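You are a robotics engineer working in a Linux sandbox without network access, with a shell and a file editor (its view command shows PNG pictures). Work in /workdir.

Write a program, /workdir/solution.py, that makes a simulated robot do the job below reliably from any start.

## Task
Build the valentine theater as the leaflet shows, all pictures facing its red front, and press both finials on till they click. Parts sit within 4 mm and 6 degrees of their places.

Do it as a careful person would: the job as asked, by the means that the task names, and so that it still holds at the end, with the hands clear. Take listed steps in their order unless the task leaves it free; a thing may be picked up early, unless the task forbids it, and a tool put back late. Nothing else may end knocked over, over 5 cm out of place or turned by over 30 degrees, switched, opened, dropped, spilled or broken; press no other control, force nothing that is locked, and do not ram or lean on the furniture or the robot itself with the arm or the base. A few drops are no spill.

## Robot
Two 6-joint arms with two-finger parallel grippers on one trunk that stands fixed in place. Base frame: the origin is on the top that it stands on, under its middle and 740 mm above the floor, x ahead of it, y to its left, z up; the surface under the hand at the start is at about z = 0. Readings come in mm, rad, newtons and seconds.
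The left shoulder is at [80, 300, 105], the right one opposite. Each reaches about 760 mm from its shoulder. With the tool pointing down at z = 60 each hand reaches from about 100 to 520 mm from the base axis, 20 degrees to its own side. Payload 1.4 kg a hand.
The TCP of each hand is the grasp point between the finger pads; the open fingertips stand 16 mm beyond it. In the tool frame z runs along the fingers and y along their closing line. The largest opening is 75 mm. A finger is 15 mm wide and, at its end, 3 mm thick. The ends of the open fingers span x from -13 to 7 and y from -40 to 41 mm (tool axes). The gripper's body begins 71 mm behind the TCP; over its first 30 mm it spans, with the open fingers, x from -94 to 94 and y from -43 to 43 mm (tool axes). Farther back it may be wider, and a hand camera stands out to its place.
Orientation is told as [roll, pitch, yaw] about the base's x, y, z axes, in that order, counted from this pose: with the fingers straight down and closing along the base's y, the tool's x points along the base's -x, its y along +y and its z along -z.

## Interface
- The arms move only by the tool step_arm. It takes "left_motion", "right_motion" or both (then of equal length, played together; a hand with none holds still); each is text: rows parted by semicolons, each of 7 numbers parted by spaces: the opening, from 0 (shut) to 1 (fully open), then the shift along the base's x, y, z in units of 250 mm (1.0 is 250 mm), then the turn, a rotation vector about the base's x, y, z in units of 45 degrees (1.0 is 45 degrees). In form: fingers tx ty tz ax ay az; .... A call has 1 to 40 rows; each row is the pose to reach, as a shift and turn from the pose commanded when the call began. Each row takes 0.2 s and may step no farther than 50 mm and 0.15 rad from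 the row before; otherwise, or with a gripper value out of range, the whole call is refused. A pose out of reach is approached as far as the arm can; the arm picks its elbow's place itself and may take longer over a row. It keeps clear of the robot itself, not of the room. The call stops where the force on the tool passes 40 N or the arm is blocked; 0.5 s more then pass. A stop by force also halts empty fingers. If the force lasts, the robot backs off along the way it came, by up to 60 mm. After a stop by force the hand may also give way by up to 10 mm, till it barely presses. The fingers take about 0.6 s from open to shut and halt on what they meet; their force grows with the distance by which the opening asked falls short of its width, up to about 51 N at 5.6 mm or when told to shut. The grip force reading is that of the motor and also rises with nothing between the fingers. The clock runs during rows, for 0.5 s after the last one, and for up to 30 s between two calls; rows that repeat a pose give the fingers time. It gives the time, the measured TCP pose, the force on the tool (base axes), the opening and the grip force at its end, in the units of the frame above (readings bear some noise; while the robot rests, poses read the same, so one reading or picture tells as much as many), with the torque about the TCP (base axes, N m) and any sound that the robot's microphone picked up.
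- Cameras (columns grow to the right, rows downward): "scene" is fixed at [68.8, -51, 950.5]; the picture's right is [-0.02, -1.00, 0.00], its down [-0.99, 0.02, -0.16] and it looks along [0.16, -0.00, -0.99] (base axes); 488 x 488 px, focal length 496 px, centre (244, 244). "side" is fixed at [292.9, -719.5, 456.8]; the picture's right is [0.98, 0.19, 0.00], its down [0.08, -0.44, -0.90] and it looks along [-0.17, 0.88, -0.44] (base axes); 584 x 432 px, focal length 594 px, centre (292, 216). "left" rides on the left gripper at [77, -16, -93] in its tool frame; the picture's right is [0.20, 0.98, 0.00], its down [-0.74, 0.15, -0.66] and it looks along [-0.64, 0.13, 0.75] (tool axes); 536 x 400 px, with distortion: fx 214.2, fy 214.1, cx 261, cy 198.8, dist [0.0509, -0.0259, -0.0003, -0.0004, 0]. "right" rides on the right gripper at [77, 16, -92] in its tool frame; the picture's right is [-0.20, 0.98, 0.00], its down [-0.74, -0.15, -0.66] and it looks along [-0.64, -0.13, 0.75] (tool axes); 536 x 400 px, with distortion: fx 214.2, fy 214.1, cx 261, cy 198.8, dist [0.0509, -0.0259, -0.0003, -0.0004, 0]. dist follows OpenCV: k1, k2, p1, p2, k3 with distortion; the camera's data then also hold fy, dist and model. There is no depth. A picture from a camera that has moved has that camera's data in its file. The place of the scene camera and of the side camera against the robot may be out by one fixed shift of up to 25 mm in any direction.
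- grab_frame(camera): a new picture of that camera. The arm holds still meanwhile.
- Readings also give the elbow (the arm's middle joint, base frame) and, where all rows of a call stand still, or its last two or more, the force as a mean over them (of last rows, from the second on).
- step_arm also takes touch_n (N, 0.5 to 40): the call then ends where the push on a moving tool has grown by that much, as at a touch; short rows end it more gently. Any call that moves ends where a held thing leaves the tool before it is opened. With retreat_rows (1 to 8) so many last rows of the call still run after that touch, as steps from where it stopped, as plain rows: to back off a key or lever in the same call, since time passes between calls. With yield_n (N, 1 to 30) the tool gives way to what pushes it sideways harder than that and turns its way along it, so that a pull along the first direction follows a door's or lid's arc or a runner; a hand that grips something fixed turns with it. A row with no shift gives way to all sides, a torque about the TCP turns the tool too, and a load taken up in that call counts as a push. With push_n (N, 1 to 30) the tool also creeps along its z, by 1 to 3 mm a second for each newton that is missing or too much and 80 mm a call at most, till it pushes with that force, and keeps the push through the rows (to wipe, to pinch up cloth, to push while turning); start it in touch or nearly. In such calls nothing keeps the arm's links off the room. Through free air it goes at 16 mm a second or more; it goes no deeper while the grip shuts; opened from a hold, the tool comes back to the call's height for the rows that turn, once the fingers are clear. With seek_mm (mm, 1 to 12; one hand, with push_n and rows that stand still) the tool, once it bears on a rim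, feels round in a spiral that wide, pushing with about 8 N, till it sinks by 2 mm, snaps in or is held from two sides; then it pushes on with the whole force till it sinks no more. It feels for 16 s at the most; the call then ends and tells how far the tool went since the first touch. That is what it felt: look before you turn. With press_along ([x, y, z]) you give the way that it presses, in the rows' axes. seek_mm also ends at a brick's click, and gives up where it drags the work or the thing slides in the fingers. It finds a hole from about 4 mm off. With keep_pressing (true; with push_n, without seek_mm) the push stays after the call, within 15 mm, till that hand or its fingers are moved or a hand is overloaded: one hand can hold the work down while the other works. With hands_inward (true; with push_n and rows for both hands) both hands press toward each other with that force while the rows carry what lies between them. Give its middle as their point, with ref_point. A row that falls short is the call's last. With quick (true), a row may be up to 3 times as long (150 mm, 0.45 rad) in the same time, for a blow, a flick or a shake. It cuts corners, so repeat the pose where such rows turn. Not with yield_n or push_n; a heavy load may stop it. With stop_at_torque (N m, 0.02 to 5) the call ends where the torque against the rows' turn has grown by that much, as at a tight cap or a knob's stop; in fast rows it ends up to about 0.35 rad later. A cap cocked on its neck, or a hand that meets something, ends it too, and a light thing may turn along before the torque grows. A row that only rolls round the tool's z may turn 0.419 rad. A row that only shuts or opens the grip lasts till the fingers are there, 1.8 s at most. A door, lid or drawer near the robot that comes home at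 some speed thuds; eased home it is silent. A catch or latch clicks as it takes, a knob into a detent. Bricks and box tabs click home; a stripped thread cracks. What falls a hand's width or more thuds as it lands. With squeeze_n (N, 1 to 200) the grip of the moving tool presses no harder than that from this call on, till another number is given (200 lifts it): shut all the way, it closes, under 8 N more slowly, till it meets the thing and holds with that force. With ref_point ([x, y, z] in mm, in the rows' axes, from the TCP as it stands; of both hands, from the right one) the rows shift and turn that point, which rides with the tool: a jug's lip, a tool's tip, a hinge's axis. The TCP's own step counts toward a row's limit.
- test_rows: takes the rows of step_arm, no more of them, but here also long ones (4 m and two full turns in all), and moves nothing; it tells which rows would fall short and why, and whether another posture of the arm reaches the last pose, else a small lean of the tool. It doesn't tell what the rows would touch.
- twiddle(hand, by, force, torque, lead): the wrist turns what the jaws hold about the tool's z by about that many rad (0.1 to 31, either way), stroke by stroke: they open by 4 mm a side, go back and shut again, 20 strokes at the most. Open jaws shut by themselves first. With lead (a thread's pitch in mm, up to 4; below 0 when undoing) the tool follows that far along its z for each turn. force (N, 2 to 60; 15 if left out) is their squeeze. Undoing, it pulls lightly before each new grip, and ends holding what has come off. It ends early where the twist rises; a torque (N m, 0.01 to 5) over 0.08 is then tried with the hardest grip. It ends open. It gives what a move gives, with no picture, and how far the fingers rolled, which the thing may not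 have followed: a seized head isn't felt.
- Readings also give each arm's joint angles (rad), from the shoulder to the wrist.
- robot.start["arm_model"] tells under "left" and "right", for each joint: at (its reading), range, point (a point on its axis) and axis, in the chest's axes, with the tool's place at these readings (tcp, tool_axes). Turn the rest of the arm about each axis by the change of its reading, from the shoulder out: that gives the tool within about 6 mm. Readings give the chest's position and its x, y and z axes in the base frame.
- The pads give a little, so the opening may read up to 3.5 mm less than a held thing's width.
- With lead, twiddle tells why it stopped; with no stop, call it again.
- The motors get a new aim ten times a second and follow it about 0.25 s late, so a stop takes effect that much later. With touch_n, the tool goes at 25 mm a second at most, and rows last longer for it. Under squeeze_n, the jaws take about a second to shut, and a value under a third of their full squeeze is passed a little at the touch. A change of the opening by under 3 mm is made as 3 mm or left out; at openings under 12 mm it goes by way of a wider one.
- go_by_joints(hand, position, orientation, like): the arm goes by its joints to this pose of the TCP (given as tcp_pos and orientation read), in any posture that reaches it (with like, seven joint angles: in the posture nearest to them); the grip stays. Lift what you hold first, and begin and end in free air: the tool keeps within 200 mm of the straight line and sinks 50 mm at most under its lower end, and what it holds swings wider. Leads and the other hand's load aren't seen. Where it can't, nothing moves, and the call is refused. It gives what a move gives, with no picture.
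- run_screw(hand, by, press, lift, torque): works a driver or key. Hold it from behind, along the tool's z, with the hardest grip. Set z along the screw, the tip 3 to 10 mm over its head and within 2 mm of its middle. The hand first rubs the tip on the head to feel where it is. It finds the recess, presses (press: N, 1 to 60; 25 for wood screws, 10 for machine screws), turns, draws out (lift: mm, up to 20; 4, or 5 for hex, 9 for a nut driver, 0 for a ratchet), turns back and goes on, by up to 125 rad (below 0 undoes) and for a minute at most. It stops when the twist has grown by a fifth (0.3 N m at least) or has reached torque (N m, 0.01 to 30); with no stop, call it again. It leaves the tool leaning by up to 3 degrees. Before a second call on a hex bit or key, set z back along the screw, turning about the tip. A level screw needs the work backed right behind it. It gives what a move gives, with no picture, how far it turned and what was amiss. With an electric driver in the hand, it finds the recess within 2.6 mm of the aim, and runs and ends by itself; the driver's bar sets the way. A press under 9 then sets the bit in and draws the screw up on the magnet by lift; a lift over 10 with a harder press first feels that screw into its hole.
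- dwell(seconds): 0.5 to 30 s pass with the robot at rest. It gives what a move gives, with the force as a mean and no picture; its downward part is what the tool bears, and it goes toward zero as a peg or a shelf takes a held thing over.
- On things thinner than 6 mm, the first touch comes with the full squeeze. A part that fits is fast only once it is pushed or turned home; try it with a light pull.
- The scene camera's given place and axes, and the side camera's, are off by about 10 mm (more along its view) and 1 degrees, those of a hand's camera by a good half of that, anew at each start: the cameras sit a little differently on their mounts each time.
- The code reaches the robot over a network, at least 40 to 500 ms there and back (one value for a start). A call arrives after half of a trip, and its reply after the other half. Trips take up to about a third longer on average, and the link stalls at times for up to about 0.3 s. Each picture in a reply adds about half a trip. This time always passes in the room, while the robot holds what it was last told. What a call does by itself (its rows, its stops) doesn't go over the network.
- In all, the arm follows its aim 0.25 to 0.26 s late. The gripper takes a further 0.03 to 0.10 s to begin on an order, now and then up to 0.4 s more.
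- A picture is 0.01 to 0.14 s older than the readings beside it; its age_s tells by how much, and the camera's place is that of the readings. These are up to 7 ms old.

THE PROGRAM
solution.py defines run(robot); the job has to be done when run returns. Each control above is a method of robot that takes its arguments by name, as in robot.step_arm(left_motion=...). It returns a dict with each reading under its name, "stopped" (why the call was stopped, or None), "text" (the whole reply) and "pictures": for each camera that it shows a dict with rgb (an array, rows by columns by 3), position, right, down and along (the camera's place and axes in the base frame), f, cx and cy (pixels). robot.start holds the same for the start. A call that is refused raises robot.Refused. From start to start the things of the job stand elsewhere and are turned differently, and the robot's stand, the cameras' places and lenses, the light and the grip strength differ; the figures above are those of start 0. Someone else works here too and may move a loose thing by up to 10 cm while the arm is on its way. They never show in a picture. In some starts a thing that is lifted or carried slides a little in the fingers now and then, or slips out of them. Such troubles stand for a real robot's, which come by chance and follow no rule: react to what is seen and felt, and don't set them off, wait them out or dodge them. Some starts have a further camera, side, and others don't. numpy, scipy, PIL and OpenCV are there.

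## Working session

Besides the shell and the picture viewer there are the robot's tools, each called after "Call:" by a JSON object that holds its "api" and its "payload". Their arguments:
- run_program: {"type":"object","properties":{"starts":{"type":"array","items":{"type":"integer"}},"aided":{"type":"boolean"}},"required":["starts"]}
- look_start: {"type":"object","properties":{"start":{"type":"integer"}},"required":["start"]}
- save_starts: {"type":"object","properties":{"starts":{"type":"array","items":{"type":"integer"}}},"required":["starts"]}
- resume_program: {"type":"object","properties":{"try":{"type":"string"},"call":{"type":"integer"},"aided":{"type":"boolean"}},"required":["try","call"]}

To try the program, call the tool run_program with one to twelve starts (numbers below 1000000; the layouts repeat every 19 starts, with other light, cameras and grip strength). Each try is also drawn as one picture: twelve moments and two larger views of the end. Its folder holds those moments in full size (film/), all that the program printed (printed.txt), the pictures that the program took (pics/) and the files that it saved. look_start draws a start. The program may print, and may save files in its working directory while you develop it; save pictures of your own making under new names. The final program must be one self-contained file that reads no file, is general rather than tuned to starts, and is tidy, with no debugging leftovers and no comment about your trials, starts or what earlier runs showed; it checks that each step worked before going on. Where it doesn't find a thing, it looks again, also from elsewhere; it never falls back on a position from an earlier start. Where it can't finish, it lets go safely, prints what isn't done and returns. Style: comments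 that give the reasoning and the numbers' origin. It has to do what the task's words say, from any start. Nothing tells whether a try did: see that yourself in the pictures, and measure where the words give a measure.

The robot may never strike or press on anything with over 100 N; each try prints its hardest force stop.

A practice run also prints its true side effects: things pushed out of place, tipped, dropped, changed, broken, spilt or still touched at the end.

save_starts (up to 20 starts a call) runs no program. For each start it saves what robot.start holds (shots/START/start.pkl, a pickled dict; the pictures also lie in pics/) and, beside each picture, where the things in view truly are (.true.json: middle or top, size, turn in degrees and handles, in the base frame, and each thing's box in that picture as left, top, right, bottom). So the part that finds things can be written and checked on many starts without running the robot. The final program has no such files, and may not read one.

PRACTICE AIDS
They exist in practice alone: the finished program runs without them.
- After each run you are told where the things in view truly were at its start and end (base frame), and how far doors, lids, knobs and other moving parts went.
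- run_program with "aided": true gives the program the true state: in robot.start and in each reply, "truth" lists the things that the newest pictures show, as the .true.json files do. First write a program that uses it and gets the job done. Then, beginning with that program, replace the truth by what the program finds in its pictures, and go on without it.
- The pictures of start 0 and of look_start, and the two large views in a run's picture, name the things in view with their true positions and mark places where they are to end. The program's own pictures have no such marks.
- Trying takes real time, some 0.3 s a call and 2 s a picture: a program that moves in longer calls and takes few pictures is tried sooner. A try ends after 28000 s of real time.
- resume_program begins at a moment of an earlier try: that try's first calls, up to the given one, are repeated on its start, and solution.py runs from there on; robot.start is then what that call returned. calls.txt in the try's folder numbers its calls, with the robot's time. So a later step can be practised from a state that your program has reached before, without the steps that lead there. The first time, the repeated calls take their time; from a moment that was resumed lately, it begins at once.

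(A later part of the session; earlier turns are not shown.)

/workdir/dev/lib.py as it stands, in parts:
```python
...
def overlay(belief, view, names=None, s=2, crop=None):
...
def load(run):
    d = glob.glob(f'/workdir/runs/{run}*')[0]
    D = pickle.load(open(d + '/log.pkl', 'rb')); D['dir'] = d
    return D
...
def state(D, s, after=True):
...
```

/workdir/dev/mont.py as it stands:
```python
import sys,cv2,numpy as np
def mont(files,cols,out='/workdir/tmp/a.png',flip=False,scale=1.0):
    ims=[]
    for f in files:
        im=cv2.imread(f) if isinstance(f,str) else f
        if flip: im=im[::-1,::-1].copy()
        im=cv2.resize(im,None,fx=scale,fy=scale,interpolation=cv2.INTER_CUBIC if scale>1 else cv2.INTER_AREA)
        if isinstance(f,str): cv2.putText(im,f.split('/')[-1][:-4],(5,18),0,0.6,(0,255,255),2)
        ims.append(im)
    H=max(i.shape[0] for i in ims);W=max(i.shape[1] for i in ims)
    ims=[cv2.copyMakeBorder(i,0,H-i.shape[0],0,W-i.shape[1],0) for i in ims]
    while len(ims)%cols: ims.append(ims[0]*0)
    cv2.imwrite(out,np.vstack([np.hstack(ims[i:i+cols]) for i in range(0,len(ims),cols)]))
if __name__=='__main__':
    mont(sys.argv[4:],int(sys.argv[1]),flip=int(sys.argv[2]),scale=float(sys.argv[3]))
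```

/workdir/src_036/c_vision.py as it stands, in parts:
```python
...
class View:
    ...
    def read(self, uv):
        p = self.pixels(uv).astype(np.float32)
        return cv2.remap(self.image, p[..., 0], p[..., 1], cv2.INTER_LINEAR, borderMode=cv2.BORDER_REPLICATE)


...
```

```bash
cd /workdir; grep -n "WIDE" src/*.py; grep -h WIDE runs/036_start*/said.txt | cut -c1-200; cat src/i_eyes.py
```

```text
src/i_eyes.py:32:                say('WIDE', names[0], round(gain), np.round(near[names[0]], 2), np.round(fits[names[0]], 2), tw(gap(wide.pose(names[0]), belief.pose(names[0]))))
[730] WIDE cat 10 [  0.49 194.  ] [  0.57 200.  ] [-0.24  0.14 -0.66 -0.2   3.13 -0.17]
[396] WIDE green 8 [ 0.15 59.  ] [ 0.47 43.  ] [ 0.12  0.    6.56 -0.06  0.99 -0.22]
[477] WIDE curtain 15 [  0.62 217.  ] [  0.73 217.  ] [-0.25  0.26 -1.06  0.42  0.04 -0.06]
[99] WIDE wall_a 6 [  0.31 114.  ] [  0.4 121. ] [-0.68 -1.38  0.06 -0.    0.01 -0.18]
[126] WIDE wall_a 16 [  0.4 221. ] [  0.44 333.  ] [ 0.56 -0.07  0.05  0.1  -0.25 -0.31]
[172] WIDE wall_b 23 [ 0.32 88.  ] [  0.44 188.  ] [-21.92  -1.08  -0.02   0.     0.     0.67]
[179] WIDE wall_b 7 [ 0.25 66.  ] [  0.34 141.  ] [  1.59  -0.81 -47.56  -0.07  -1.02  -1.06]
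[197] WIDE wall_b 18 [  0.34 432.  ] [  0.48 301.  ] [-3.46 -0.99 44.58 -1.72  0.52 -0.16]
[199] WIDE wall_b 53 [  0.47 297.  ] [  0.64 340.  ] [21.76 -0.33  1.25 -0.74  0.34 -0.02]
[745] WIDE cat 36 [  0.39 272.  ] [  0.59 253.  ] [-0.16  0.16 -0.48 -0.03  3.1   0.34]
[745] WIDE cat 36 [  0.39 272.  ] [  0.59 253.  ] [ 0.03  0.04 -0.    0.09 -0.08  0.03]
[63] WIDE wall_a 10 [  0.57 233.  ] [  0.63 248.  ] [ 0.02 -1.68 -5.61 -1.08 -0.09 -0.16]
[63] WIDE wall_a 10 [  0.57 233.  ] [  0.63 249.  ] [-0.05  0.37  0.    0.08  0.01  0.07]
[63] WIDE wall_a 10 [  0.57 233.  ] [  0.63 248.  ] [ 0.02 -0.05 -0.   -0.01 -0.03 -0.04]
[703] WIDE cat 27 [  0.44 228.  ] [  0.6 223. ] [ 0.97  0.07 -0.69 -0.17  1.46 -0.05]
[232] WIDE blue 13 [  0.38 179.  ] [  0.5 174. ] [-0.14  0.63 -0.61  0.89  0.12 -0.07]
[232] WIDE blue 13 [  0.38 179.  ] [  0.5 174. ] [ 0.   -0.01 -0.01 -0.02 -0.04  0.04]
[291] WIDE yellow 8 [  0.41 183.  ] [  0.5 180. ] [ 0.05  0.87 -1.11  0.78  0.12 -0.15]
[291] WIDE yellow 8 [  0.41 183.  ] [  0.5 181. ] [-0.05 -0.   -0.01 -0.01 -0.07  0.13]
[394] WIDE green 16 [ 0.24 49.  ] [ 0.56 59.  ] [-0.18  0.06  2.28  0.4  -0.21 -0.01]
[628] WIDE finial_a 6 [ 0.52 51.  ] [ 0.66 53.  ] [ 0.51  2.36 -0.11  4.82  0.33 -0.43]
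[628] WIDE finial_a 6 [ 0.52 51.  ] [ 0.66 54.  ] [-0.01  0.36  0.09  1.72  0.1  -2.99]
[678] WIDE finial_b 8 [ 0.44 59.  ] [ 0.63 58.  ] [ 1.59  0.5   0.15  0.72 -3.16 -0.51]
[678] WIDE finial_b 9 [ 0.44 59.  ] [ 0.62 60.  ] [ 0.16  0.02  0.03  0.5  -0.93 -1.25]
[286] WIDE yellow 8 [  0.35 176.  ] [  0.43 176.  ] [ 0.05  1.18 -1.46  1.56 -0.22 -0.01]
[578] WIDE finial_a 3 [ 0.22 28.  ] [ 0.41 28.  ] [ 0.76 -0.5   0.   -0.    0.    1.8 ]
[578] WIDE finial_a 3 [ 0.22 28.  ] [ 0.41 28.  ] [-0.01  0.03 -0.   -0.    0.   -0.01]
[665] WIDE stage 17 [0. 0.] [0. 0.] [0.14 0.34 0.   0.   0.   0.03]
[830] WIDE heart 24 [ 0.11 88.  ] [ 0.55 93.  ] [-0.28  6.86 -4.22  3.62  0.51  0.84]
[830] WIDE heart 24 [ 0.11 88.  ] [ 0.56 91.  ] [-0.05 -0.11  0.03 -0.04 -0.04 -0.19]
[112] WIDE wall_a 7 [  0.3 107. ] [  0.39 117.  ] [-1.02 -2.38  0.21  0.11  0.05 -0.37]
[398] WIDE green 17 [ 0.4 23. ] [ 0.64 58.  ] [-1.34 -0.64  1.62  0.57  0.51 -0.03]
[528] WIDE roof 9 [  0.55 268.  ] [  0.62 267.  ] [-0.06 -0.62  0.52  0.31  0.15  0.12]
[564] WIDE roof 51 [  0.42 355.  ] [  0.6 362. ] [-0.18 -0.29 -0.17 -0.25  0.35 -0.01]
[167] WIDE wall_b 49 [  0.28 211.  ] [  0.52 239.  ] [ 2.01  0.69  0.02 -0.05  0.01 -0.11]
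[167] WIDE wall_b 53 [  0.28 211.  ] [  0.56 221.  ] [11.83  6.31 -0.    0.02 -0.01 -0.82]
[173] WIDE wall_b 63 [  0.3 219. ] [  0.58 257.  ] [-6.37  5.59 -0.    0.01 -0.    0.54]
[173] WIDE wall_b 72 [  0.3 219. ] [  0.59 271.  ] [-15.79  -2.37  -0.02   0.01  -0.     1.41]
[191] WIDE wall_b 21 [  0.4 216. ] [  0.57 191.  ] [ 4.49  0.75  0.68  0.21  0.43 -0.22]
[118] WIDE wall_a 17 [  0.48 225.  ] [  0.58 233.  ] [ 0.99  1.1  -4.88  0.66 -0.61  0.36]
[414] WIDE pink 10 [  0.35 193.  ] [  0.43 194.  ] [-0.92 -2.16  2.47 -1.7   0.59  0.07]
[414] WIDE pink 10 [  0.35 193.  ] [  0.44 195.  ] [ 0.01 -0.04 -0.04 -0.03 -0.03  0.03]
[687] WIDE cat 20 [  0.53 168.  ] [  0.68 169.  ] [ 0.72 -2.08  0.09 -2.03 -0.76  0.44]

class Eyes:
    """Chooses where to look from, and looks."""

    def __init__(self, hands):
        self.hands, self.belief = hands, hands.belief

    def look(self, *cameras):
        return [self.hands.view(camera) for camera in cameras]

    def follow(self, views, *moves):
        """Learns from views in which things may have moved.  A move is their names, its likely size (about the
        pads, for a held part) and, if the first of them may be somewhere else altogether, its pose there.
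        One fit keeps all near where it was, and one for each move reaches that wide.  Edges mislead where they
        are few, so a wide fit has to be clearly better.  Gives the fit of each thing."""
        belief, trials = self.belief, []
        for names, doubt in {names[0]: (names, doubt) for names, doubt, *_ in reversed(moves)}.values():
            belief.loosen(names, 0.05 ** 2 * doubt)
        for names, doubt, *elsewhere in moves:
            wide = copy.deepcopy(belief)
            wide.value.update(zip(names, elsewhere))
            wide.loosen(names, doubt)
            trials.append((names, wide))
        near = best = belief.see(views, moves[0][0])
        # The lead is in well-met edge points, of which a finial has only some 40; a wrong fit has a merit of 0.25.
        lead = 2.2 if moves[0][0][0].startswith('finial') else 6
        for names, wide in trials:
            fits = wide.see(views, names)
            gain = (sum((fits[name][0] - 0.29) * fits[name][1] for name in names)
                    - max(0, sum((near[name][0] - 0.25) * near[name][1] for name in names)))
            if gain > lead:
                say('WIDE', names[0], round(gain), np.round(near[names[0]], 2), np.round(fits[names[0]], 2), tw(gap(wide.pose(names[0]), belief.pose(names[0]))))
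                lead, best, belief.value, belief.cov = gain, fits, wide.value, wide.cov
        self.fits = best  #dev
        return best

    def vantages(self, hand, target, distances, margin, count, more=(), lowest=0):
        """Tool poses from which the hand's camera has the target before it, clear of the fingers, each at the
        first of these distances at which there is room."""
        belief, rng, found = self.belief, self.belief.rng, []
        space, eye = self.hands.space(hand, more=more), belief.value[hand + ' camera'][:3, 3]
        x, y = (target - belief.value[hand + ' base'][:3, 3])[:2]
        for _ in range(600):
            R = rz(math.atan2(y, x) / DEG + rng.normal(0, 40)) @ ry(rng.uniform(-80, 15)) @ rx(rng.normal(0, 15)) @ DOWN
            sight = R @ (rng.uniform(-0.8, -0.15), rng.normal(0, 0.3), 1)
            for distance in distances:
                T = pose(R, target - sight / norm(sight) * distance - R @ eye)
                free, clear = space.rating([T])
                if free > 0.12 and clear > margin and apply(T, eye)[2] > lowest:
                    found.append(T)
                    break
            if len(found) == count:
                break
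        return found

    def watch(self, hand, target, moves, rows, more=(), lowest=0):
        """Takes the hand to where its camera adds most to what the other hand's tells about rows(belief), if
        things have made these moves.  It keeps clear of the boxes in more, and its camera above lowest.  Where
        there is no such place, it stays."""
        def looked(trial, camera):
            """The covariance that a look would leave.  Faint edges count little: the light may wipe them out."""
            E, J = trial.edges(self.hands.lenses[camera], [name for names, _ in moves for name in names])
            weight = 0.6 * E.weight * np.minimum(E.contrast / 0.6, 1) ** 2
            return np.linalg.solve(np.eye(len(trial.cov)) + trial.cov @ (J.T * weight) @ J, trial.cov)

        def doubt(T):
            trial = copy.deepcopy(moved)
            trial.read_arm(hand, trial.angles_for(hand, T), trial.opening[hand])
            return np.trace(rows(trial) @ looked(trial, hand) @ rows(trial).T)

        moved = copy.deepcopy(self.belief)
        for move in moves:
            moved.loosen(*move)
        moved.cov = looked(moved, OTHER[hand])
        places = self.vantages(hand, np.array(target, float), range(120, 330, 25), 22, 40, more, lowest)
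        place = next((T for T in sorted(places, key=doubt)[:6] if self.hands.way(hand, T)), None)
        say('watch', len(places), None if place is None else (round(doubt(place), 2), apply(place, self.belief.value[hand + ' camera'][:3, 3])))
        if place is not None:
            self.hands.travel(hand, place)

    def rise(self, hand):
        """From the start, where the fingers may hang between the walls, straight up; the arm gets no higher
        than 170 mm unless it also tilts the tool."""
        hands, start = self.hands, self.hands.reading[hand]
        aims = [pose(ry(-np.interp(z, (150, 170, 300), (0, 10, 45))) @ start[:3, :3], (*start[:2, 3], z))
                for z in np.linspace(start[2, 3], 300, 16)[1:]]
        hands.play(hand, aims)

    def calibrate(self, hand):
        """Learns the camera's mount from the fingers' outlines, and the arm's errors from views of the kit."""
        belief, fingers, good = self.belief, [f'{hand} finger {side}' for side in (-1, 1)], 0
        for _ in range(9):
            # Until a first view has fitted, the arm's place is unsure by some 20 mm, so it keeps far off.
            target = np.array((0, SIDE[hand] * (0, -70, 90, -20)[good], 30.0))
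            places = self.vantages(hand, target, (210, 260, 310) if good else (280, 320, 360), 30 if good else 60, 12)
            steep = [T for T in places if T[2, 2] < -0.85] or places
            places = places if good > 1 else steep  # with the fingers before the light board
            places.sort(key=lambda T: -norm(belief.angles_for(hand, T) - belief.angles[hand]) * (good > 0))
            place = next((T for T in places if self.hands.way(hand, T)), None)
            if place is None:
                continue
            self.hands.fingers(hand, (OPEN, 25, 50, OPEN)[good])
            self.hands.travel(hand, place, margin=25 if good else 50)
            view, before = self.hands.view(hand), (belief.value, belief.cov.copy())
            met = belief.see([view], names=fingers)[view.name][0], belief.see([view])[view.name][0]
            if min(met) > 0.42:
                good += 1
            else:
                belief.value, belief.cov = before
            if good == 4:
                return
        if good < 2:
            raise Trouble(f"the {hand} hand's camera doesn't make out the kit")
```

```bash
cd /workdir; grep -l "WIDE wall_b 23" runs/036_*/said.txt; f=$(grep -l "WIDE wall_b 23" runs/036_*/said.txt); awk '/mark wall_b$/,/cpu/' $f | cut -c1-250; echo; f=$(grep -l "WIDE wall_b 49" runs/036_*/said.txt); echo $f;  awk '/mark wall_b$/,/cpu/' $f | cut -c1-250; cat dev/tr.py | head -40
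```

```text
runs/036_start148/said.txt
[169] mark wall_b
[169] PLAN wall_b left hd0 t30 at(0, 0, 84) 0 False None 3.38
[172] WIDE wall_b 23 [ 0.32 88.  ] [  0.44 188.  ] [-21.92  -1.08  -0.02   0.     0.     0.67]
[172] approach wall_b [  0.44 188.  ] [-21.9   -1.02  -0.01   0.    -0.01   0.65]
[175] approach wall_b [  0.15 101.  ] [ 0.31 -0.05  0.01  0.   -0.   -0.09]
[177] width 12.6 50.6 [-0.1, 0.2, 2.2] [ 0.46  0.11  0.24 -0.02  0.23  0.31]
[179] WIDE wall_b 7 [ 0.25 66.  ] [  0.34 141.  ] [  1.59  -0.81 -47.56  -0.07  -1.02  -1.06]
[179] lifted 22 [  0.34 141.  ] [21.72  0.37 40.25 -0.81 -0.62  0.71] 12.6
[179] bring 2 0
[179] ferry 0.5 17.9
[181] ferried [  0.24 159.  ] [ 0.11 -0.12 -0.41  0.03  0.05 -0.03] 12.6
[183] ferried [  0.1 209. ] [-0.09 -0.11 -0.42  0.02  0.01 -0.05] 12.6
[185] ferried [  0.18 172.  ] [-0.26  0.15 -0.29 -0.07 -0.09  0.11] 12.6
[187] ferried [  0.08 152.  ] [-0.27 -0.01 -0.27 -0.03 -0.09  0.09] 12.6
[189] ferried [  0.33 216.  ] [-0.65  0.82  0.09 -0.31 -0.18  0.5 ] 12.6
[189] watch 40 (np.float64(0.35), array([ -75.74, -176.46,  225.  ]))
[192] check [  0.38 430.  ] moved [ 1.58  0.13 -1.83 -0.11  0.3  -0.02] since taken [22.65  1.31 38.51]
[192] mark wall_b over
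[197] WIDE wall_b 18 [  0.34 432.  ] [  0.48 301.  ] [-3.46 -0.99 44.58 -1.72  0.52 -0.16]
[197] check [  0.48 301.  ] moved [-21.89  -2.35 -39.01   1.56   0.59  -0.85] since taken [ 0.76 -1.04 -0.5 ]
[199] WIDE wall_b 53 [  0.47 297.  ] [  0.64 340.  ] [21.76 -0.33  1.25 -0.74  0.34 -0.02]
[199] check [  0.64 340.  ] moved [-18.64  -0.62  10.91   0.62   0.32  -0.33] since taken [-17.88  -1.65  10.41]
[201] check [  0.64 336.  ] moved [-0.17  0.04 -0.06 -0.01 -0.03 -0.  ] since taken [-18.05  -1.61  10.35]
[216] check [  0.6 319. ] moved [-0.55  0.54  0.12 -0.24 -0.14  0.13] since taken [-18.6   -1.07  10.47]
[216] hover [ 0. -0.  0.] off [-0.11  1.11  1.03  0.47  0.11  0.31]
[230] feel False [(16.5, 0.6, -0.4), (15.5, 0.7, -0.5), (14.2, 0.6, -0.2), (14.0, 0.5, 0.0), (13.4, 1.6, -1.2), (12.2, 1.3, -1.1), (11.1, 1.1, -2.0), (10.2, 1.0, -1.7), (9.0, 1.0, 0.7)] max 1.2 [ 0.43 -0.29  8.96 -0.52 -0.27  0.04]
[236] feel True [(8.6, 1.7, -0.9), (5.8, 1.8, -0.1), (4.1, 1.6, -0.8), (2.7, 1.7, 0.1), (0.9, 1.4, -0.2), (0.4, 2.4, 5.0)] max 5.0 [ 0.35 -0.25  0.37 -0.65 -0.05  0.12]
[239] mark left
[241] left wall_b [  0.58 280.  ] [ 0.35 -0.32  0.07 -0.1  -0.05 -0.04] 0.1
[241] cpu 243

runs/036_start154/said.txt
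[164] mark wall_b
[164] PLAN wall_b left hd0 t40 at(0, 0, 84) 0 False None 3.27
[167] WIDE wall_b 49 [  0.28 211.  ] [  0.52 239.  ] [ 2.01  0.69  0.02 -0.05  0.01 -0.11]
[167] WIDE wall_b 53 [  0.28 211.  ] [  0.56 221.  ] [11.83  6.31 -0.    0.02 -0.01 -0.82]
[167] approach wall_b [  0.56 221.  ] [13.84  7.04  0.01 -0.02  0.   -0.84]
[173] WIDE wall_b 63 [  0.3 219. ] [  0.58 257.  ] [-6.37  5.59 -0.    0.01 -0.    0.54]
[173] WIDE wall_b 72 [  0.3 219. ] [  0.59 271.  ] [-15.79  -2.37  -0.02   0.01  -0.     1.41]
[173] approach wall_b [  0.59 271.  ] [-21.     4.08  -0.02   0.01  -0.     2.15]
[177] width 12.5 54.5 [1.0, -1.2, 1.1] [ 0.3  -0.42  0.84  0.17  0.07 -0.04]
[179] lifted 22 [  0.52 165.  ] [-0.25 -0.92 -0.22  0.18  0.07 -0.52] 12.5
[179] bring 2 0
[179] ferry 0.27 18.0
[181] ferried [  0.52 164.  ] [-0.03  0.   -0.03 -0.01 -0.04  0.01] 12.5
[183] ferried [  0.51 171.  ] [-0.13  0.01 -0.05 -0.01 -0.11  0.06] 12.5
[185] ferried [  0.46 182.  ] [-0.22  0.04 -0.05 -0.03 -0.19  0.08] 12.5
[187] ferried [  0.51 165.  ] [-0.27  0.05 -0.06 -0.04 -0.25  0.1 ] 12.5
[189] ferried [  0.47 177.  ] [-0.07  0.04 -0.09 -0.04 -0.15  0.1 ] 12.5
[191] WIDE wall_b 21 [  0.4 216. ] [  0.57 191.  ] [ 4.49  0.75  0.68  0.21  0.43 -0.22]
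[191] ferried [  0.57 191.  ] [-4.93  1.04  2.56 -0.12 -0.07  0.52] 12.5
[191] watch 40 (np.float64(0.2), array([  87.03, -131.46,  201.48]))
[194] check [  0.67 471.  ] moved [ 0.26  0.    0.41  0.1   0.64 -0.12] since taken [-4.92  0.12  2.74]
[194] mark wall_b over
[198] check [  0.67 469.  ] moved [ 0.11  0.06 -0.07 -0.05  0.07  0.  ] since taken [-4.81  0.18  2.67]
[198] hover [-0. -0. -0.] off [ 0.2  -0.76  0.58  0.05  0.02 -0.26]
[212] feel False [(15.3, -0.7, -1.1), (15.2, 0.5, -0.1), (13.6, 0.1, -1.3), (14.3, 0.8, -0.9), (13.6, 1.8, -0.6), (12.8, 1.8, -0.8), (11.7, 1.6, -1.7), (11.4, 2.2, -1.5), (8.8, 0.8, -0.6)] max -0.1 [ 0.12 -0.67  8.76 -0.08 -0.42 -0.26]
[218] feel True [(8.0, 1.2, -0.1), (4.9, 0.9, -1.0), (3.1, 0.6, -2.0), (1.5, 0.5, -0.2), (0.3, 0.8, -0.1), (0.2, 2.2, 3.8)] max 3.8 [-0.19 -0.27  0.23  0.02 -0.34 -0.08]
[221] mark left
[223] left wall_b [  0.62 429.  ] [-0.14  0.07  0.2   0.    0.08 -0.07] 0.3
[223] cpu 218
# truth of stage and walls against the belief, at each fit
exec(open('/workdir/dev/lib.py').read())
run=sys.argv[1]; a,b=map(int,sys.argv[2].split('-'))
D=load(run)
def things(tr): return tr['things'] if isinstance(tr,dict) else tr
t={x['name']:x for x in things(D['start']['truth'])}
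B=inv(pose(rz(t['theater board']['yaw']+90),t['theater board']['centre'][:2]+[0])); y0=t['theater board']['yaw']
seen=set()
for i,s in enumerate(D['states']):
    if not a<=s['n']<=b or s['n'] in seen: continue
    seen.add(s['n'])
    nxt=next((x for x in D['states'][i:] if x['n']>s['n']),None)
    val=(nxt['before']['value'] if nxt else s['after'])
    tr=things(D['log'][s['n']-1][2].get('truth') or [])
    out=[]
    for x in tr:
        if any(k in x['name'] for k in sys.argv[3:] or ('stage','wall')):
            out.append('%s %s %.1f %s'%(x['name'][-12:],apply(B,x['centre']).round(1),(x['yaw']-y0+45)%90-45, x.get('tilt','')))
    bel=' '.join('%s %s'%(n,apply(val[n],(0,0,70 if 'wall' in n else 16)).round(1)) for n in ('stage','wall_a','wall_b'))
    print(s['n'],' | '.join(out),'|| ',bel)
```

```bash
cd /workdir; cat dev/show.py dev/fits.py dev/map.py dev/lib.py | head -150; cat dev/harness.py
```

```text
exec(open('/workdir/dev/lib.py').read())
# show.py run scale cols n1 n2 ... : overlays of the states whose call number is n
D=load(sys.argv[1]); ims=[]
for n in map(int,sys.argv[4:]):
    s=[s for s in D['states'] if s['n']+D.get('first',0)==n][int(os.environ.get('K',0))]
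    b,vs=state(D,s)
    for v in vs:
        if v.name[0] not in os.environ.get('CAM','lr'): continue
        im=overlay(b,v,s=float(sys.argv[2])); cv2.putText(im,'%d %s %.2f'%(n,v.name,s['fit'][v.name][0]),(3,16),0,0.6,(0,255,255),2); ims.append(im)
mont(ims,int(sys.argv[3]))
import sys,glob,re,collections,numpy as np
S=collections.defaultdict(list)
for r in sys.argv[1:]:
  for f in sorted(glob.glob(f'/workdir/runs/{r}*/said.txt')):
    part=None
    for l in open(f):
        w=l.split()
        if len(w)<3: continue
        if w[1]=='PLAN': part=w[2].split('_')[0]
        if w[1] in('check','lifted','approach','left'):
            m=re.search(r'\[ *([\d.]+) +([\d.]+) *\]',l[l.index(']')+1:])
            if m: S[part,w[1]].append((float(m[1]),float(m[2]),f.split('/')[-2][:12]+w[0]))
for k in sorted(S):
    a=np.array([x[:2] for x in S[k]]); print(k,len(a),np.percentile(a[:,0],(0,1,5,50)).round(2),'pts',np.percentile(a[:,1],(1,50)).round(), [x[2] for x in sorted(S[k]) if x[0]<0.3][:4])
import sys,glob,os
d=glob.glob(f'/workdir/runs/{sys.argv[1]}*')[0]; a,b=int(sys.argv[2]),int(sys.argv[3])
pics=sorted((os.path.basename(f)[:-4] for f in glob.glob(d+'/pics/*.png')),key=lambda s:int(s.split('_')[0])); pics=[p for p in pics if int(p.split('_')[0])>0]
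it=iter(pics)
for l in open(d+'/calls.txt'):
    w=l.split(); p=next(it,'') if 'grab_frame' in l else ''
    if a<=int(w[0])<=b: print(l.strip()[:100],p)
import sys,pickle,time,json,glob,copy,os
sys.path.insert(0,'/workdir/dev')
for _f in sorted(glob.glob('/workdir/src/[a-z]_*.py')): exec(compile(open(_f).read(),_f,'exec'))
from mont import mont
np.set_printoptions(precision=2, suppress=True, linewidth=170)
def overlay(belief, view, names=None, s=2, crop=None):
    view.T = belief.pose(view.name)
    E = Edges(view, belief.bodies(view.name), names or belief.things(), spacing=5.0)
    im = cv2.resize(np.clip(view.image[:, :, ::-1] * 128, 0, 255).astype(np.uint8), None, fx=s, fy=s, interpolation=cv2.INTER_CUBIC)
    if len(E.uv):
        E.match(3); d, m = E.pick(np.zeros(len(E.uv)), 1.5)
        for i, p in enumerate((view.pixels(E.uv) + 0.5) * s - 0.5):
            good = m[i] > 0.15 and abs(d[i]) < 1
            cv2.circle(im, tuple(int(v * 16) for v in p), 14, (0, 255, 0) if good else (0, 0, 255), -1, cv2.LINE_AA, 4)
    if crop is not None:
        c = (view.pixels(view.project(np.array(crop[0], float))[0]) * s).astype(int); r = int(crop[1] * s)
        im = cv2.getRectSubPix(im, (2 * r, 2 * r), (float(c[0]), float(c[1])))
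    return im[::-1, ::-1].copy() if view.name.split()[0] in SIDE else im
def truth_board(k):
    t = {x['name']: x for x in json.load(open(glob.glob(f'/workdir/shots/{k}/pics/*scene.true.json')[0]))['things']}['theater board']
    return pose(rz(t['yaw'] + 90), t['centre'][:2] + [0])
class Dummy:
    def __init__(s, start): s.start = start
def load(run):
    d = glob.glob(f'/workdir/runs/{run}*')[0]
    D = pickle.load(open(d + '/log.pkl', 'rb')); D['dir'] = d
    return D
def picture(D, n):
    """view for call number n (1-based)"""
    name, kw, r = D['log'][n - 1]; c = kw['camera']; p = dict(r['pictures'][c]); p['rgb'] = cv2.imdecode(p['rgb'], 1)
    return View(c + ' camera', p)
def state(D, s, after=True):
    b = Belief(); b.__dict__.update(copy.deepcopy(s['before'])); b.cov = b.cov.astype(float)
    if after: b.value = dict(s['after'])
    views = []
    for c in s['cams']:
        n = max(i + 1 for i in range(s['n']) if D['log'][i][0] == 'grab_frame' and D['log'][i][1]['camera'] + ' camera' == c)
        views.append(picture(D, n))
    for v in views: v.T = b.pose(v.name)
    return b, views
def job_at(D, n):
    import zlib, base64
    g = dict(globals()); exec(open('/workdir/dev/harness.py').read().split('FIRST = 0')[1], g)
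    g.update(zlib=zlib, base64=base64, CHECKPOINT=base64.b64encode(D['marks'][n][1]))
    return g['restore'](Dummy({}))
def culprit(b, hand, opening, tools, without=()):
    """which ball meets which thing"""
    sp=Space(b,hand,opening,without=without); worst=(1e9,)
    for i,U in enumerate(tools):
        q=solve(sp.base,U); L=Links(sp.base,q[None]); pts=apply(U,sp.balls[:,:3]); r=sp.balls[:,3]
        arm = np.stack([L.knuckle, L.knuckle - 55 * L.last[..., 0], (L.shoulder + L.elbow) / 2]+ [L.elbow + (L.wrist - L.elbow) * share for share in (0, 0.25, 0.5, 0.75, 1)], 1)[0]
        pts=np.r_[pts,arm]; r=np.r_[r,[48]*8]
        for name in b.things():
            if name in without: continue
            d=Blocks([(b.pose(name),x) for x in SHAPES[name].boxes]).distance(pts)-r; k=d.argmin()
            if d[k]<worst[0]: worst=(round(float(d[k]),1),i,name,sp.balls[k] if k<len(sp.balls) else 'arm%d'%(k-len(sp.balls)))
    return worst
import pickle, time, zlib, base64, traceback
np.set_printoptions(precision=2, suppress=True, linewidth=200)
class Rec:
    """Logs every call; pictures are kept as PNG files by the runner, so only their data go into the log."""
    def __init__(s, robot):
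        s._r = robot; s.start = robot.start; s.Refused = robot.Refused; s.log = []; s.n = 0; s.states = []; s.truth = {}; s.marks = {}
        s.keep(robot.start)
    def keep(s, r):
        if r.get('truth'): s.truth = r['truth']
    def __getattr__(s, name):
        def call(**kw):
            if s.n > CAP: raise RuntimeError('call cap')
            r = getattr(s._r, name)(**kw); s.n += 1; s.keep(r)
            q = dict(r)
            if q.get('pictures'):
                q['pictures'] = {c: dict(p, rgb=cv2.imencode('.jpg', p['rgb'], [cv2.IMWRITE_JPEG_QUALITY, 97, cv2.IMWRITE_JPEG_SAMPLING_FACTOR, cv2.IMWRITE_JPEG_SAMPLING_FACTOR_444])[1]) for c, p in q['pictures'].items()}
            s.log.append((name, kw, q))
            for k in r:
                if 'out of reach' in k or 'sound' in k or 'heard' in k or (k == 'stopped' and r[k]): say('STOP' if k != 'heard' else 'heard', k, r[k])
            return r
        return call
REC = None
CAP = 1500
def dump(b): return dict(value=dict(b.value), cov=b.cov.astype(np.float32), span=dict(b.span), holder=dict(b.holder), angles=dict(b.angles), opening=dict(b.opening), play=dict(b.play))
_see = Belief.see
def see(self, views, unsure=(), names=None):
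    before = dump(self); f = _see(self, views, unsure, names)
    if REC is not None and 'left base' in self.value:
        REC.states.append(dict(n=REC.n, cams=[v.name for v in views], unsure=unsure, names=names, before=before, after=dict(self.value), fit=f))
    return f
Belief.see = see
LINES = []
def say(*a):
    line = ' '.join(map(str, (f'[{REC.n + FIRST}]', *a))); LINES.append(line)
    if str(a[0]).split()[0] in ('END', 'TROUBLE', 'STOP', 'DONE'): print(line[:260])
def desc(g):
    z=g.T[:3,2]; return 'hd%d t%d at%s'%(round(math.atan2(-g.T[0,1],g.T[1,1])/DEG),round(math.acos(-z[2])/DEG),tuple(g.spot))
def tw(t): return np.r_[t[:3], t[3:] / DEG]
def logged(robot, main):
    global REC
    REC = Rec(robot)
    try: main(REC)
    except Exception: print(traceback.format_exc(limit=-3))
    finally:
        st = dict(robot.start); open('said.txt', 'w').write('\n'.join(LINES) + '\n')
        pickle.dump(dict(start=st, log=REC.log, states=REC.states, marks=REC.marks, first=FIRST), open('log.pkl', 'wb'))

FIRST = 0
CHECKPOINT = None
def plain(job):
    H = job.hands
    return dict(belief={k: v for k, v in job.belief.__dict__.items()},
                hands={k: v for k, v in H.__dict__.items() if k not in ('robot', 'belief', 'lenses', 'reply')},
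                lenses={h: dict(v.__dict__, image=v.image.shape, blank=None) for h, v in H.lenses.items()},
                job={k: v for k, v in job.__dict__.items() if k not in ('belief', 'hands', 'eyes')})
def mark(job, label=''):
    REC.marks[REC.n + FIRST] = (label, zlib.compress(pickle.dumps(plain(job)))); say('mark', label)
def restore(robot):
    d = pickle.loads(zlib.decompress(base64.b64decode(CHECKPOINT)))
    job = Job.__new__(Job); job.belief = Belief(); job.belief.__dict__.update(d['belief'])
    H = job.hands = Hands.__new__(Hands); H.__dict__.update(d['hands']); H.robot = robot; H.belief = job.belief; H.reply = robot.start; H.lenses = {}
    for h, v in d['lenses'].items():
        H.lenses[h] = View.__new__(View); H.lenses[h].__dict__.update(v, image=np.zeros(v['image'], np.float32), blank=np.zeros(v['image'][:2], bool), gain=v.get('gain', 1))
    job.eyes = Eyes(H); job.__dict__.update(d['job'])
    return job
```

```bash
cd /workdir; cat src/e_belief.py
```

```text
# ---------------------------------------------------------------- what is known, and how well

SLACK = spread(0.6, 0.13)  # what the model of an arm's errors leaves unexplained in a new posture


class Belief:
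    """A Kalman filter.  Each entry has six degrees of freedom, and is a pose or a list of six numbers:
    a thing's or a fixed camera's pose (a held part's in the tool frame), and for each hand its base, the
    offsets of its joints, its camera's mount and its slack (a twist of the tool)."""

    def __init__(self):
        self.value, self.span, self.cov = {}, {}, np.zeros((0, 0))
        self.holder = {}  # part -> the hand that it rides with
        self.angles, self.opening, self.play = {}, {}, dict(left=0.0, right=0.0)
        self.rng = np.random.default_rng(0)

    def set(self, name, value, cov):
        """Starts an entry afresh, unrelated to the others."""
        if name not in self.span:
            self.span[name] = slice(len(self.cov), len(self.cov) + 6)
            self.cov = np.pad(self.cov, (0, 6))
        s = self.span[name]
        self.value[name] = np.array(value, float)
        self.cov[s, :] = self.cov[:, s] = 0
        self.cov[s, s] = cov

    def loosen(self, names, cov):
        """These things may have moved as one, by a twist with this spread: a held part about the pads, others
        about the first one's origin."""
        pivot = PADS if names[0] in self.holder else self.value[names[0]][:3, 3]
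        G = np.zeros((len(self.cov), 6))
        for name in names:
            G[self.span[name]] = carry(self.value[name][:3, 3] - pivot)
        self.cov = self.cov + G @ cov @ G.T

    def strain(self, hand):
        """A push bends the arm beyond its motors, which the readings don't show."""
        self.cov[self.span[hand + ' slack'], self.span[hand + ' slack']] += SLACK

    def changed(self, values, change):
        return {name: (nudge if v.ndim == 2 else np.add)(v, change[self.span[name]]) for name, v in values.items()}

    def read_arm(self, hand, angles, opening):
        """Takes a hand's new readings.  Its slack is kept over a short way and forgotten over a long one."""
        step = angles - self.angles.get(hand, angles)
        self.angles[hand], self.opening[hand] = angles, opening
        self.play[hand] = float(np.clip(self.play[hand] - 0.5 * step[0], -0.0013, 0.0013))  # the first joint's backlash
        if hand + ' slack' in self.span:
            kept, s = math.exp(-norm(step) / 0.35), self.span[hand + ' slack']
            self.value[hand + ' slack'] *= kept
            self.cov[s, :] *= kept
            self.cov[:, s] *= kept
            self.cov[s, s] += (1 - kept ** 2) * SLACK

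    def error(self, hand, angles):
        """By how much the true angles exceed the read ones."""
        sag = Links(self.value[hand + ' base'], angles).sag()
        return self.value[hand + ' joints'] + sag + np.eye(6)[0] * self.play[hand]

    def links(self, hand):
        return Links(self.value[hand + ' base'], self.angles[hand] + self.error(hand, self.angles[hand]))

    def tool(self, hand):
        return nudge(self.links(hand).tool(), self.value[hand + ' slack'])

    def angles_for(self, hand, T):
        """The angles that the motors read when the tool truly is at T."""
        q = solve(self.value[hand + ' base'], T)
        return q - self.error(hand, q - self.value[hand + ' joints'])

    def rider(self, name):
        """The hand that a part or a camera rides with, if any."""
        return self.holder.get(name) or next((hand for hand in SIDE if name == hand + ' camera'), None)

    def pose(self, name):
        hand = self.rider(name)
        return self.tool(hand) @ self.value[name] if hand else self.value[name]

    def tool_rows(self, hand):
        """How the state twists the tool."""
        rows, links = np.zeros((6, len(self.cov))), self.links(hand)
        rows[:, self.span[hand + ' base']] = carry(links.tcp - self.value[hand + ' base'][:3, 3])
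        rows[:, self.span[hand + ' joints']] = links.jacobian()
        rows[:, self.span[hand + ' slack']] = np.eye(6)
        return rows

    def rows(self, name):
        """How the state twists a thing or a camera."""
        rows, hand = np.zeros((6, len(self.cov))), self.rider(name)
        R = self.tool(hand)[:3, :3] if hand else np.eye(3)
        rows[:, self.span[name]] = both(R)
        return rows + carry(R @ self.value[name][:3, 3]) @ self.tool_rows(hand) if hand else rows

    def doubt(self, name):
        rows = self.rows(name)
        return rows @ self.cov @ rows.T

    def put(self, part, T, cov):
        """The part now stands by itself at T."""
        self.holder.pop(part, None)
        self.set(part, T, cov)

    def sunk(self, part, held, mm):
        """How a part sits in the fingers after sliding straight down from the pose held."""
        return shift(*-mm * self.tool(self.holder[part])[2, :3]) @ held

    def forget(self, part):
        self.holder.pop(part, None)
        self.value.pop(part, None)

    def things(self):
        return [name for name in SHAPES if name in self.value]

    def bodies(self, camera):
        """All that this camera may see: name -> (solids, pose)."""
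        bodies = {name: (SHAPES[name].solids, self.pose(name)) for name in self.things()}
        for hand in SIDE:
            if hand + ' base' in self.value:
                links, tool = self.links(hand), self.tool(hand)
                for side in (-1, 1):
                    bodies[f'{hand} finger {side}'] = (FINGERS[side], tool @ shift(0, side * self.opening[hand] / 2, 0))
                bodies[hand + ' palm'] = (PALM if camera == hand + ' camera' else PALM + STALK, tool)
                for link, start in (('upper', links.shoulder), ('fore', links.elbow), ('last', links.wrist)):
                    bodies[f'{hand} {link}'] = (LINK_SOLIDS[link], pose(getattr(links, link), start))
        return bodies

    def edges(self, view, names):
        """The named things' edges in a view, and how the state moves each of their points."""
        view.T = self.pose(view.name)
        bodies = self.bodies(view.name)
        E = Edges(view, bodies, names)
        J = -E.moves(view.T[:3, 3]) @ self.rows(view.name)
        for name in set(E.body):
            if name in self.span:
                moves = E.moves(bodies[name][1][:3, 3])[E.body == name] @ self.rows(name)
            else:  # a finger
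                hand = name.split()[0]
                moves = E.moves(self.tool(hand)[:3, 3])[E.body == name] @ self.tool_rows(hand)
            J[E.body == name] += moves
        # A point is good to 0.45 px; the points of one edge share 0.2 px and 0.12 mm of bias besides.
        E.weight = 1 / (0.45 ** 2 + np.bincount(E.line)[E.line] * (0.2 ** 2 + (0.12 * view.f[0] / E.z) ** 2))
        return E, J

    @staticmethod
    def refine(sets, change, mean, cov, widths):
        """Gauss-Newton from change on, under the prior (mean, cov).  sets: edges, their rows, the points to use."""
        for width in widths:
            H, pull = np.zeros(cov.shape), np.zeros(len(cov))
            for E, J, used in sets:
                offset, merit = E.pick(J @ change, width)
                weighted = J.T * (merit * E.weight * used)
                H, pull = H + weighted @ J, pull + weighted @ (offset - J @ mean)
            after = np.linalg.solve(np.eye(len(cov)) + cov @ H, cov)
            change = mean + after @ pull
        return change, (after + after.T) / 2

    def catch(self, views, names, unsure):
        """A first, wide-reaching fit: in each view the camera by the things that are known well, then the
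        unsure things by themselves.  Gives the change of state and leaves the filter as it was."""
        before, cov, total = self.value, self.cov, np.zeros(len(self.cov))
        for view in views:
            E, J = self.edges(view, names)
            doubt = np.sqrt(((J @ cov) * J).sum(1))
            if len(doubt) < 8 or np.percentile(doubt, 98) < 1.0:
                continue
            E.match(np.clip(3 * np.percentile(doubt, 98), 5, 45))
            change = np.zeros(len(cov))
            for used in (~np.isin(E.body, unsure), np.isin(E.body, unsure)):
                i = np.flatnonzero(used)
                if len(i) < 8:
                    continue
                guess = change
                if np.percentile(((J[i] @ cov) * J[i]).sum(1), 90) > 1:
                    guess = change + E.search(i, J[i], J[i] @ change, cov, self.rng)
                guess, after = self.refine([(E, J, used)], guess, change, cov, (1.5, 1.0))
                if E.pick(J @ guess, 1.5)[1][i].mean() > 0.3:
                    change, cov = guess, 0.97 * after + 0.03 * cov * (np.abs(J @ guess).max() > 8)
            total += change
            self.value = self.changed(before, total)
        self.value = before
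        return total

    def see(self, views, unsure=(), names=None):
        """Learns from pictures that were taken with nothing moving.  Gives, for each thing and each camera, how
        well its edges were met (0 to 1; a right fit has over 0.5) and how many points told so."""
        names = names or self.things()
        before, total = self.value, self.catch(views, names, unsure)
        for _ in range(4):
            self.value = self.changed(before, total)
            sets = [(E, J) for E, J in (self.edges(view, names) for view in views) if len(J)]
            for E, J in sets:
                E.match(3)
            change, cov = self.refine([(E, J, 1) for E, J in sets], 0 * total, -total, self.cov, (1.6, 1.2, 0.9, 0.8))
            total = total + change
            if all(np.percentile(np.abs(J @ change), 97) < 0.8 for E, J in sets):
                break
        self.value, self.cov = self.changed(before, total), cov
        merits = {name: [] for name in [*names, *[view.name for view in views]]}
        for E, J in sets:
            merit = E.pick(J @ change, 1.0)[1]
            merits[E.view.name] += list(merit)
            for name in set(E.body):
                merits[name] += list(merit[E.body == name])
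        return {name: (float(np.mean(m)) if m else 0.0, len(m)) for name, m in merits.items()}
```

```bash
cd /workdir; export OMP_NUM_THREADS=1; python3 dev/tr.py 036_start148 165-202 'wall' | cut -c1-260; cat > dev/t90.py <<'E'
exec(open('/workdir/dev/lib.py').read())
D=load(sys.argv[1]); ims=[]
for spec in sys.argv[4:]:
    n,k=map(int,spec.split(':'))
    ss=[s for s in D['states'] if s['n']==n]
    s=ss[k]
    b,vs=state(D,s)
    for v in vs:
        im=overlay(b,v,s=float(sys.argv[2])); cv2.putText(im,'%d:%d/%d %s %.2f'%(n,k,len(ss),v.name,s['fit'][v.name][0]),(3,16),0,0.6,(0,255,255),2); ims.append(im)
mont(ims,int(sys.argv[3]))
E
python3 dev/t90.py 036_start148 1.5 2 172:0 172:2 175:0 179:0
```

```text
165 ed side wall [ 10. -63.  82.] 0.0 0 | ed side wall [ 72. 230.  76.] 0.0 0 ||  stage [ 0.1 -0.  16.1] wall_a [ 10.2 -62.8  82.3] wall_b [ 72.  229.8  76.3]
169 ed side wall [ 10. -63.  82.] 0.0 0 | ed side wall [ 72. 230.  76.] 0.0 0 ||  stage [ 0.1 -0.3 16.1] wall_a [ 10.1 -63.3  82.3] wall_b [ 72.  229.8  76.3]
172 ed side wall [ 10. -63.  82.] 0.0 0 | ed side wall [ 72. 230.  76.] 0.0 0 ||  stage [ 0.1 -0.3 16.1] wall_a [ 10.1 -63.3  82.3] wall_b [ 50.1 228.8  76.3]
175 ed side wall [ 10. -63.  82.] 0.0 0 | ed side wall [ 72. 230.  76.] 0.0 0 ||  stage [ 0.1 -0.3 16.1] wall_a [ 10.1 -63.3  82.3] wall_b [ 7.2  0.  17.5]
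179 ed side wall [ 10. -63.  82.] 0.0 0 | ed side wall [ 71. 229. 107.] 0.0 1 ||  stage [ 0.1 -0.3 16.1] wall_a [ 10.1 -63.3  82.3] wall_b [29.6 -0.9 57.4]
181 ed side wall [ 10. -63.  82.] 0.0 0 | ed side wall [ 70. 229. 160.] 0.0 1 ||  stage [ 0.1 -0.3 16.1] wall_a [ 10.1 -63.3  82.3] wall_b [29.7 -1.  57. ]
183 ed side wall [ 10. -63.  82.] 0.0 0 | ed side wall [ 60. 189. 159.] 0.0 1 ||  stage [ 0.1 -0.3 16.1] wall_a [ 10.1 -63.3  82.3] wall_b [29.5 -1.  57. ]
185 ed side wall [ 10. -63.  82.] 0.0 0 | ed side wall [ 51. 147. 159.] 0.0 1 ||  stage [ 0.1 -0.3 16.1] wall_a [ 10.1 -63.3  82.3] wall_b [29.4 -0.9 57. ]
187 ed side wall [ 10. -63.  82.] 0.0 0 | ed side wall [ 42. 106. 159.] 0.0 1 ||  stage [ 0.1 -0.3 16.1] wall_a [ 10.1 -63.3  82.3] wall_b [29.4 -1.  57.1]
189 ed side wall [ 10. -63.  82.] 0.0 0 | ed side wall [ 31.  65. 160.] 0.0 1 ||  stage [ 0.1 -0.3 16.1] wall_a [ 10.1 -63.3  82.3] wall_b [29.2 -0.7 57.4]
192 ed side wall [ 10. -63.  82.] 0.0 0 | ed side wall [ 31.  65. 160.] 0.0 1 ||  stage [ 0.2 -0.4 16.1] wall_a [ 10.3 -63.6  82.2] wall_b [30.4 -0.7 55.7]
197 ed side wall [ 10. -63.  82.] 0.0 0 | ed side wall [ 27.  66. 153.] 0.0 4 ||  stage [ 0.1 -0.4 16.1] wall_a [ 10.4 -63.6  82.2] wall_b [ 7.9 -0.9 17.1]
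199 ed side wall [ 10. -63.  82.] 0.0 0 | ed side wall [ 27.  66. 153.] 0.0 4 ||  stage [ 0.3 -0.2 16.1] wall_a [ 10.7 -63.4  82.2] wall_b [-11.1  -0.7  28.2]
201 ed side wall [ 10. -63.  82.] 0.0 0 | ed side wall [ 27.  66. 153.] 0.0 4 ||  stage [ 0.3 -0.2 16.1] wall_a [ 10.7 -63.4  82.2] wall_b [-11.2  -0.6  28.1]
```

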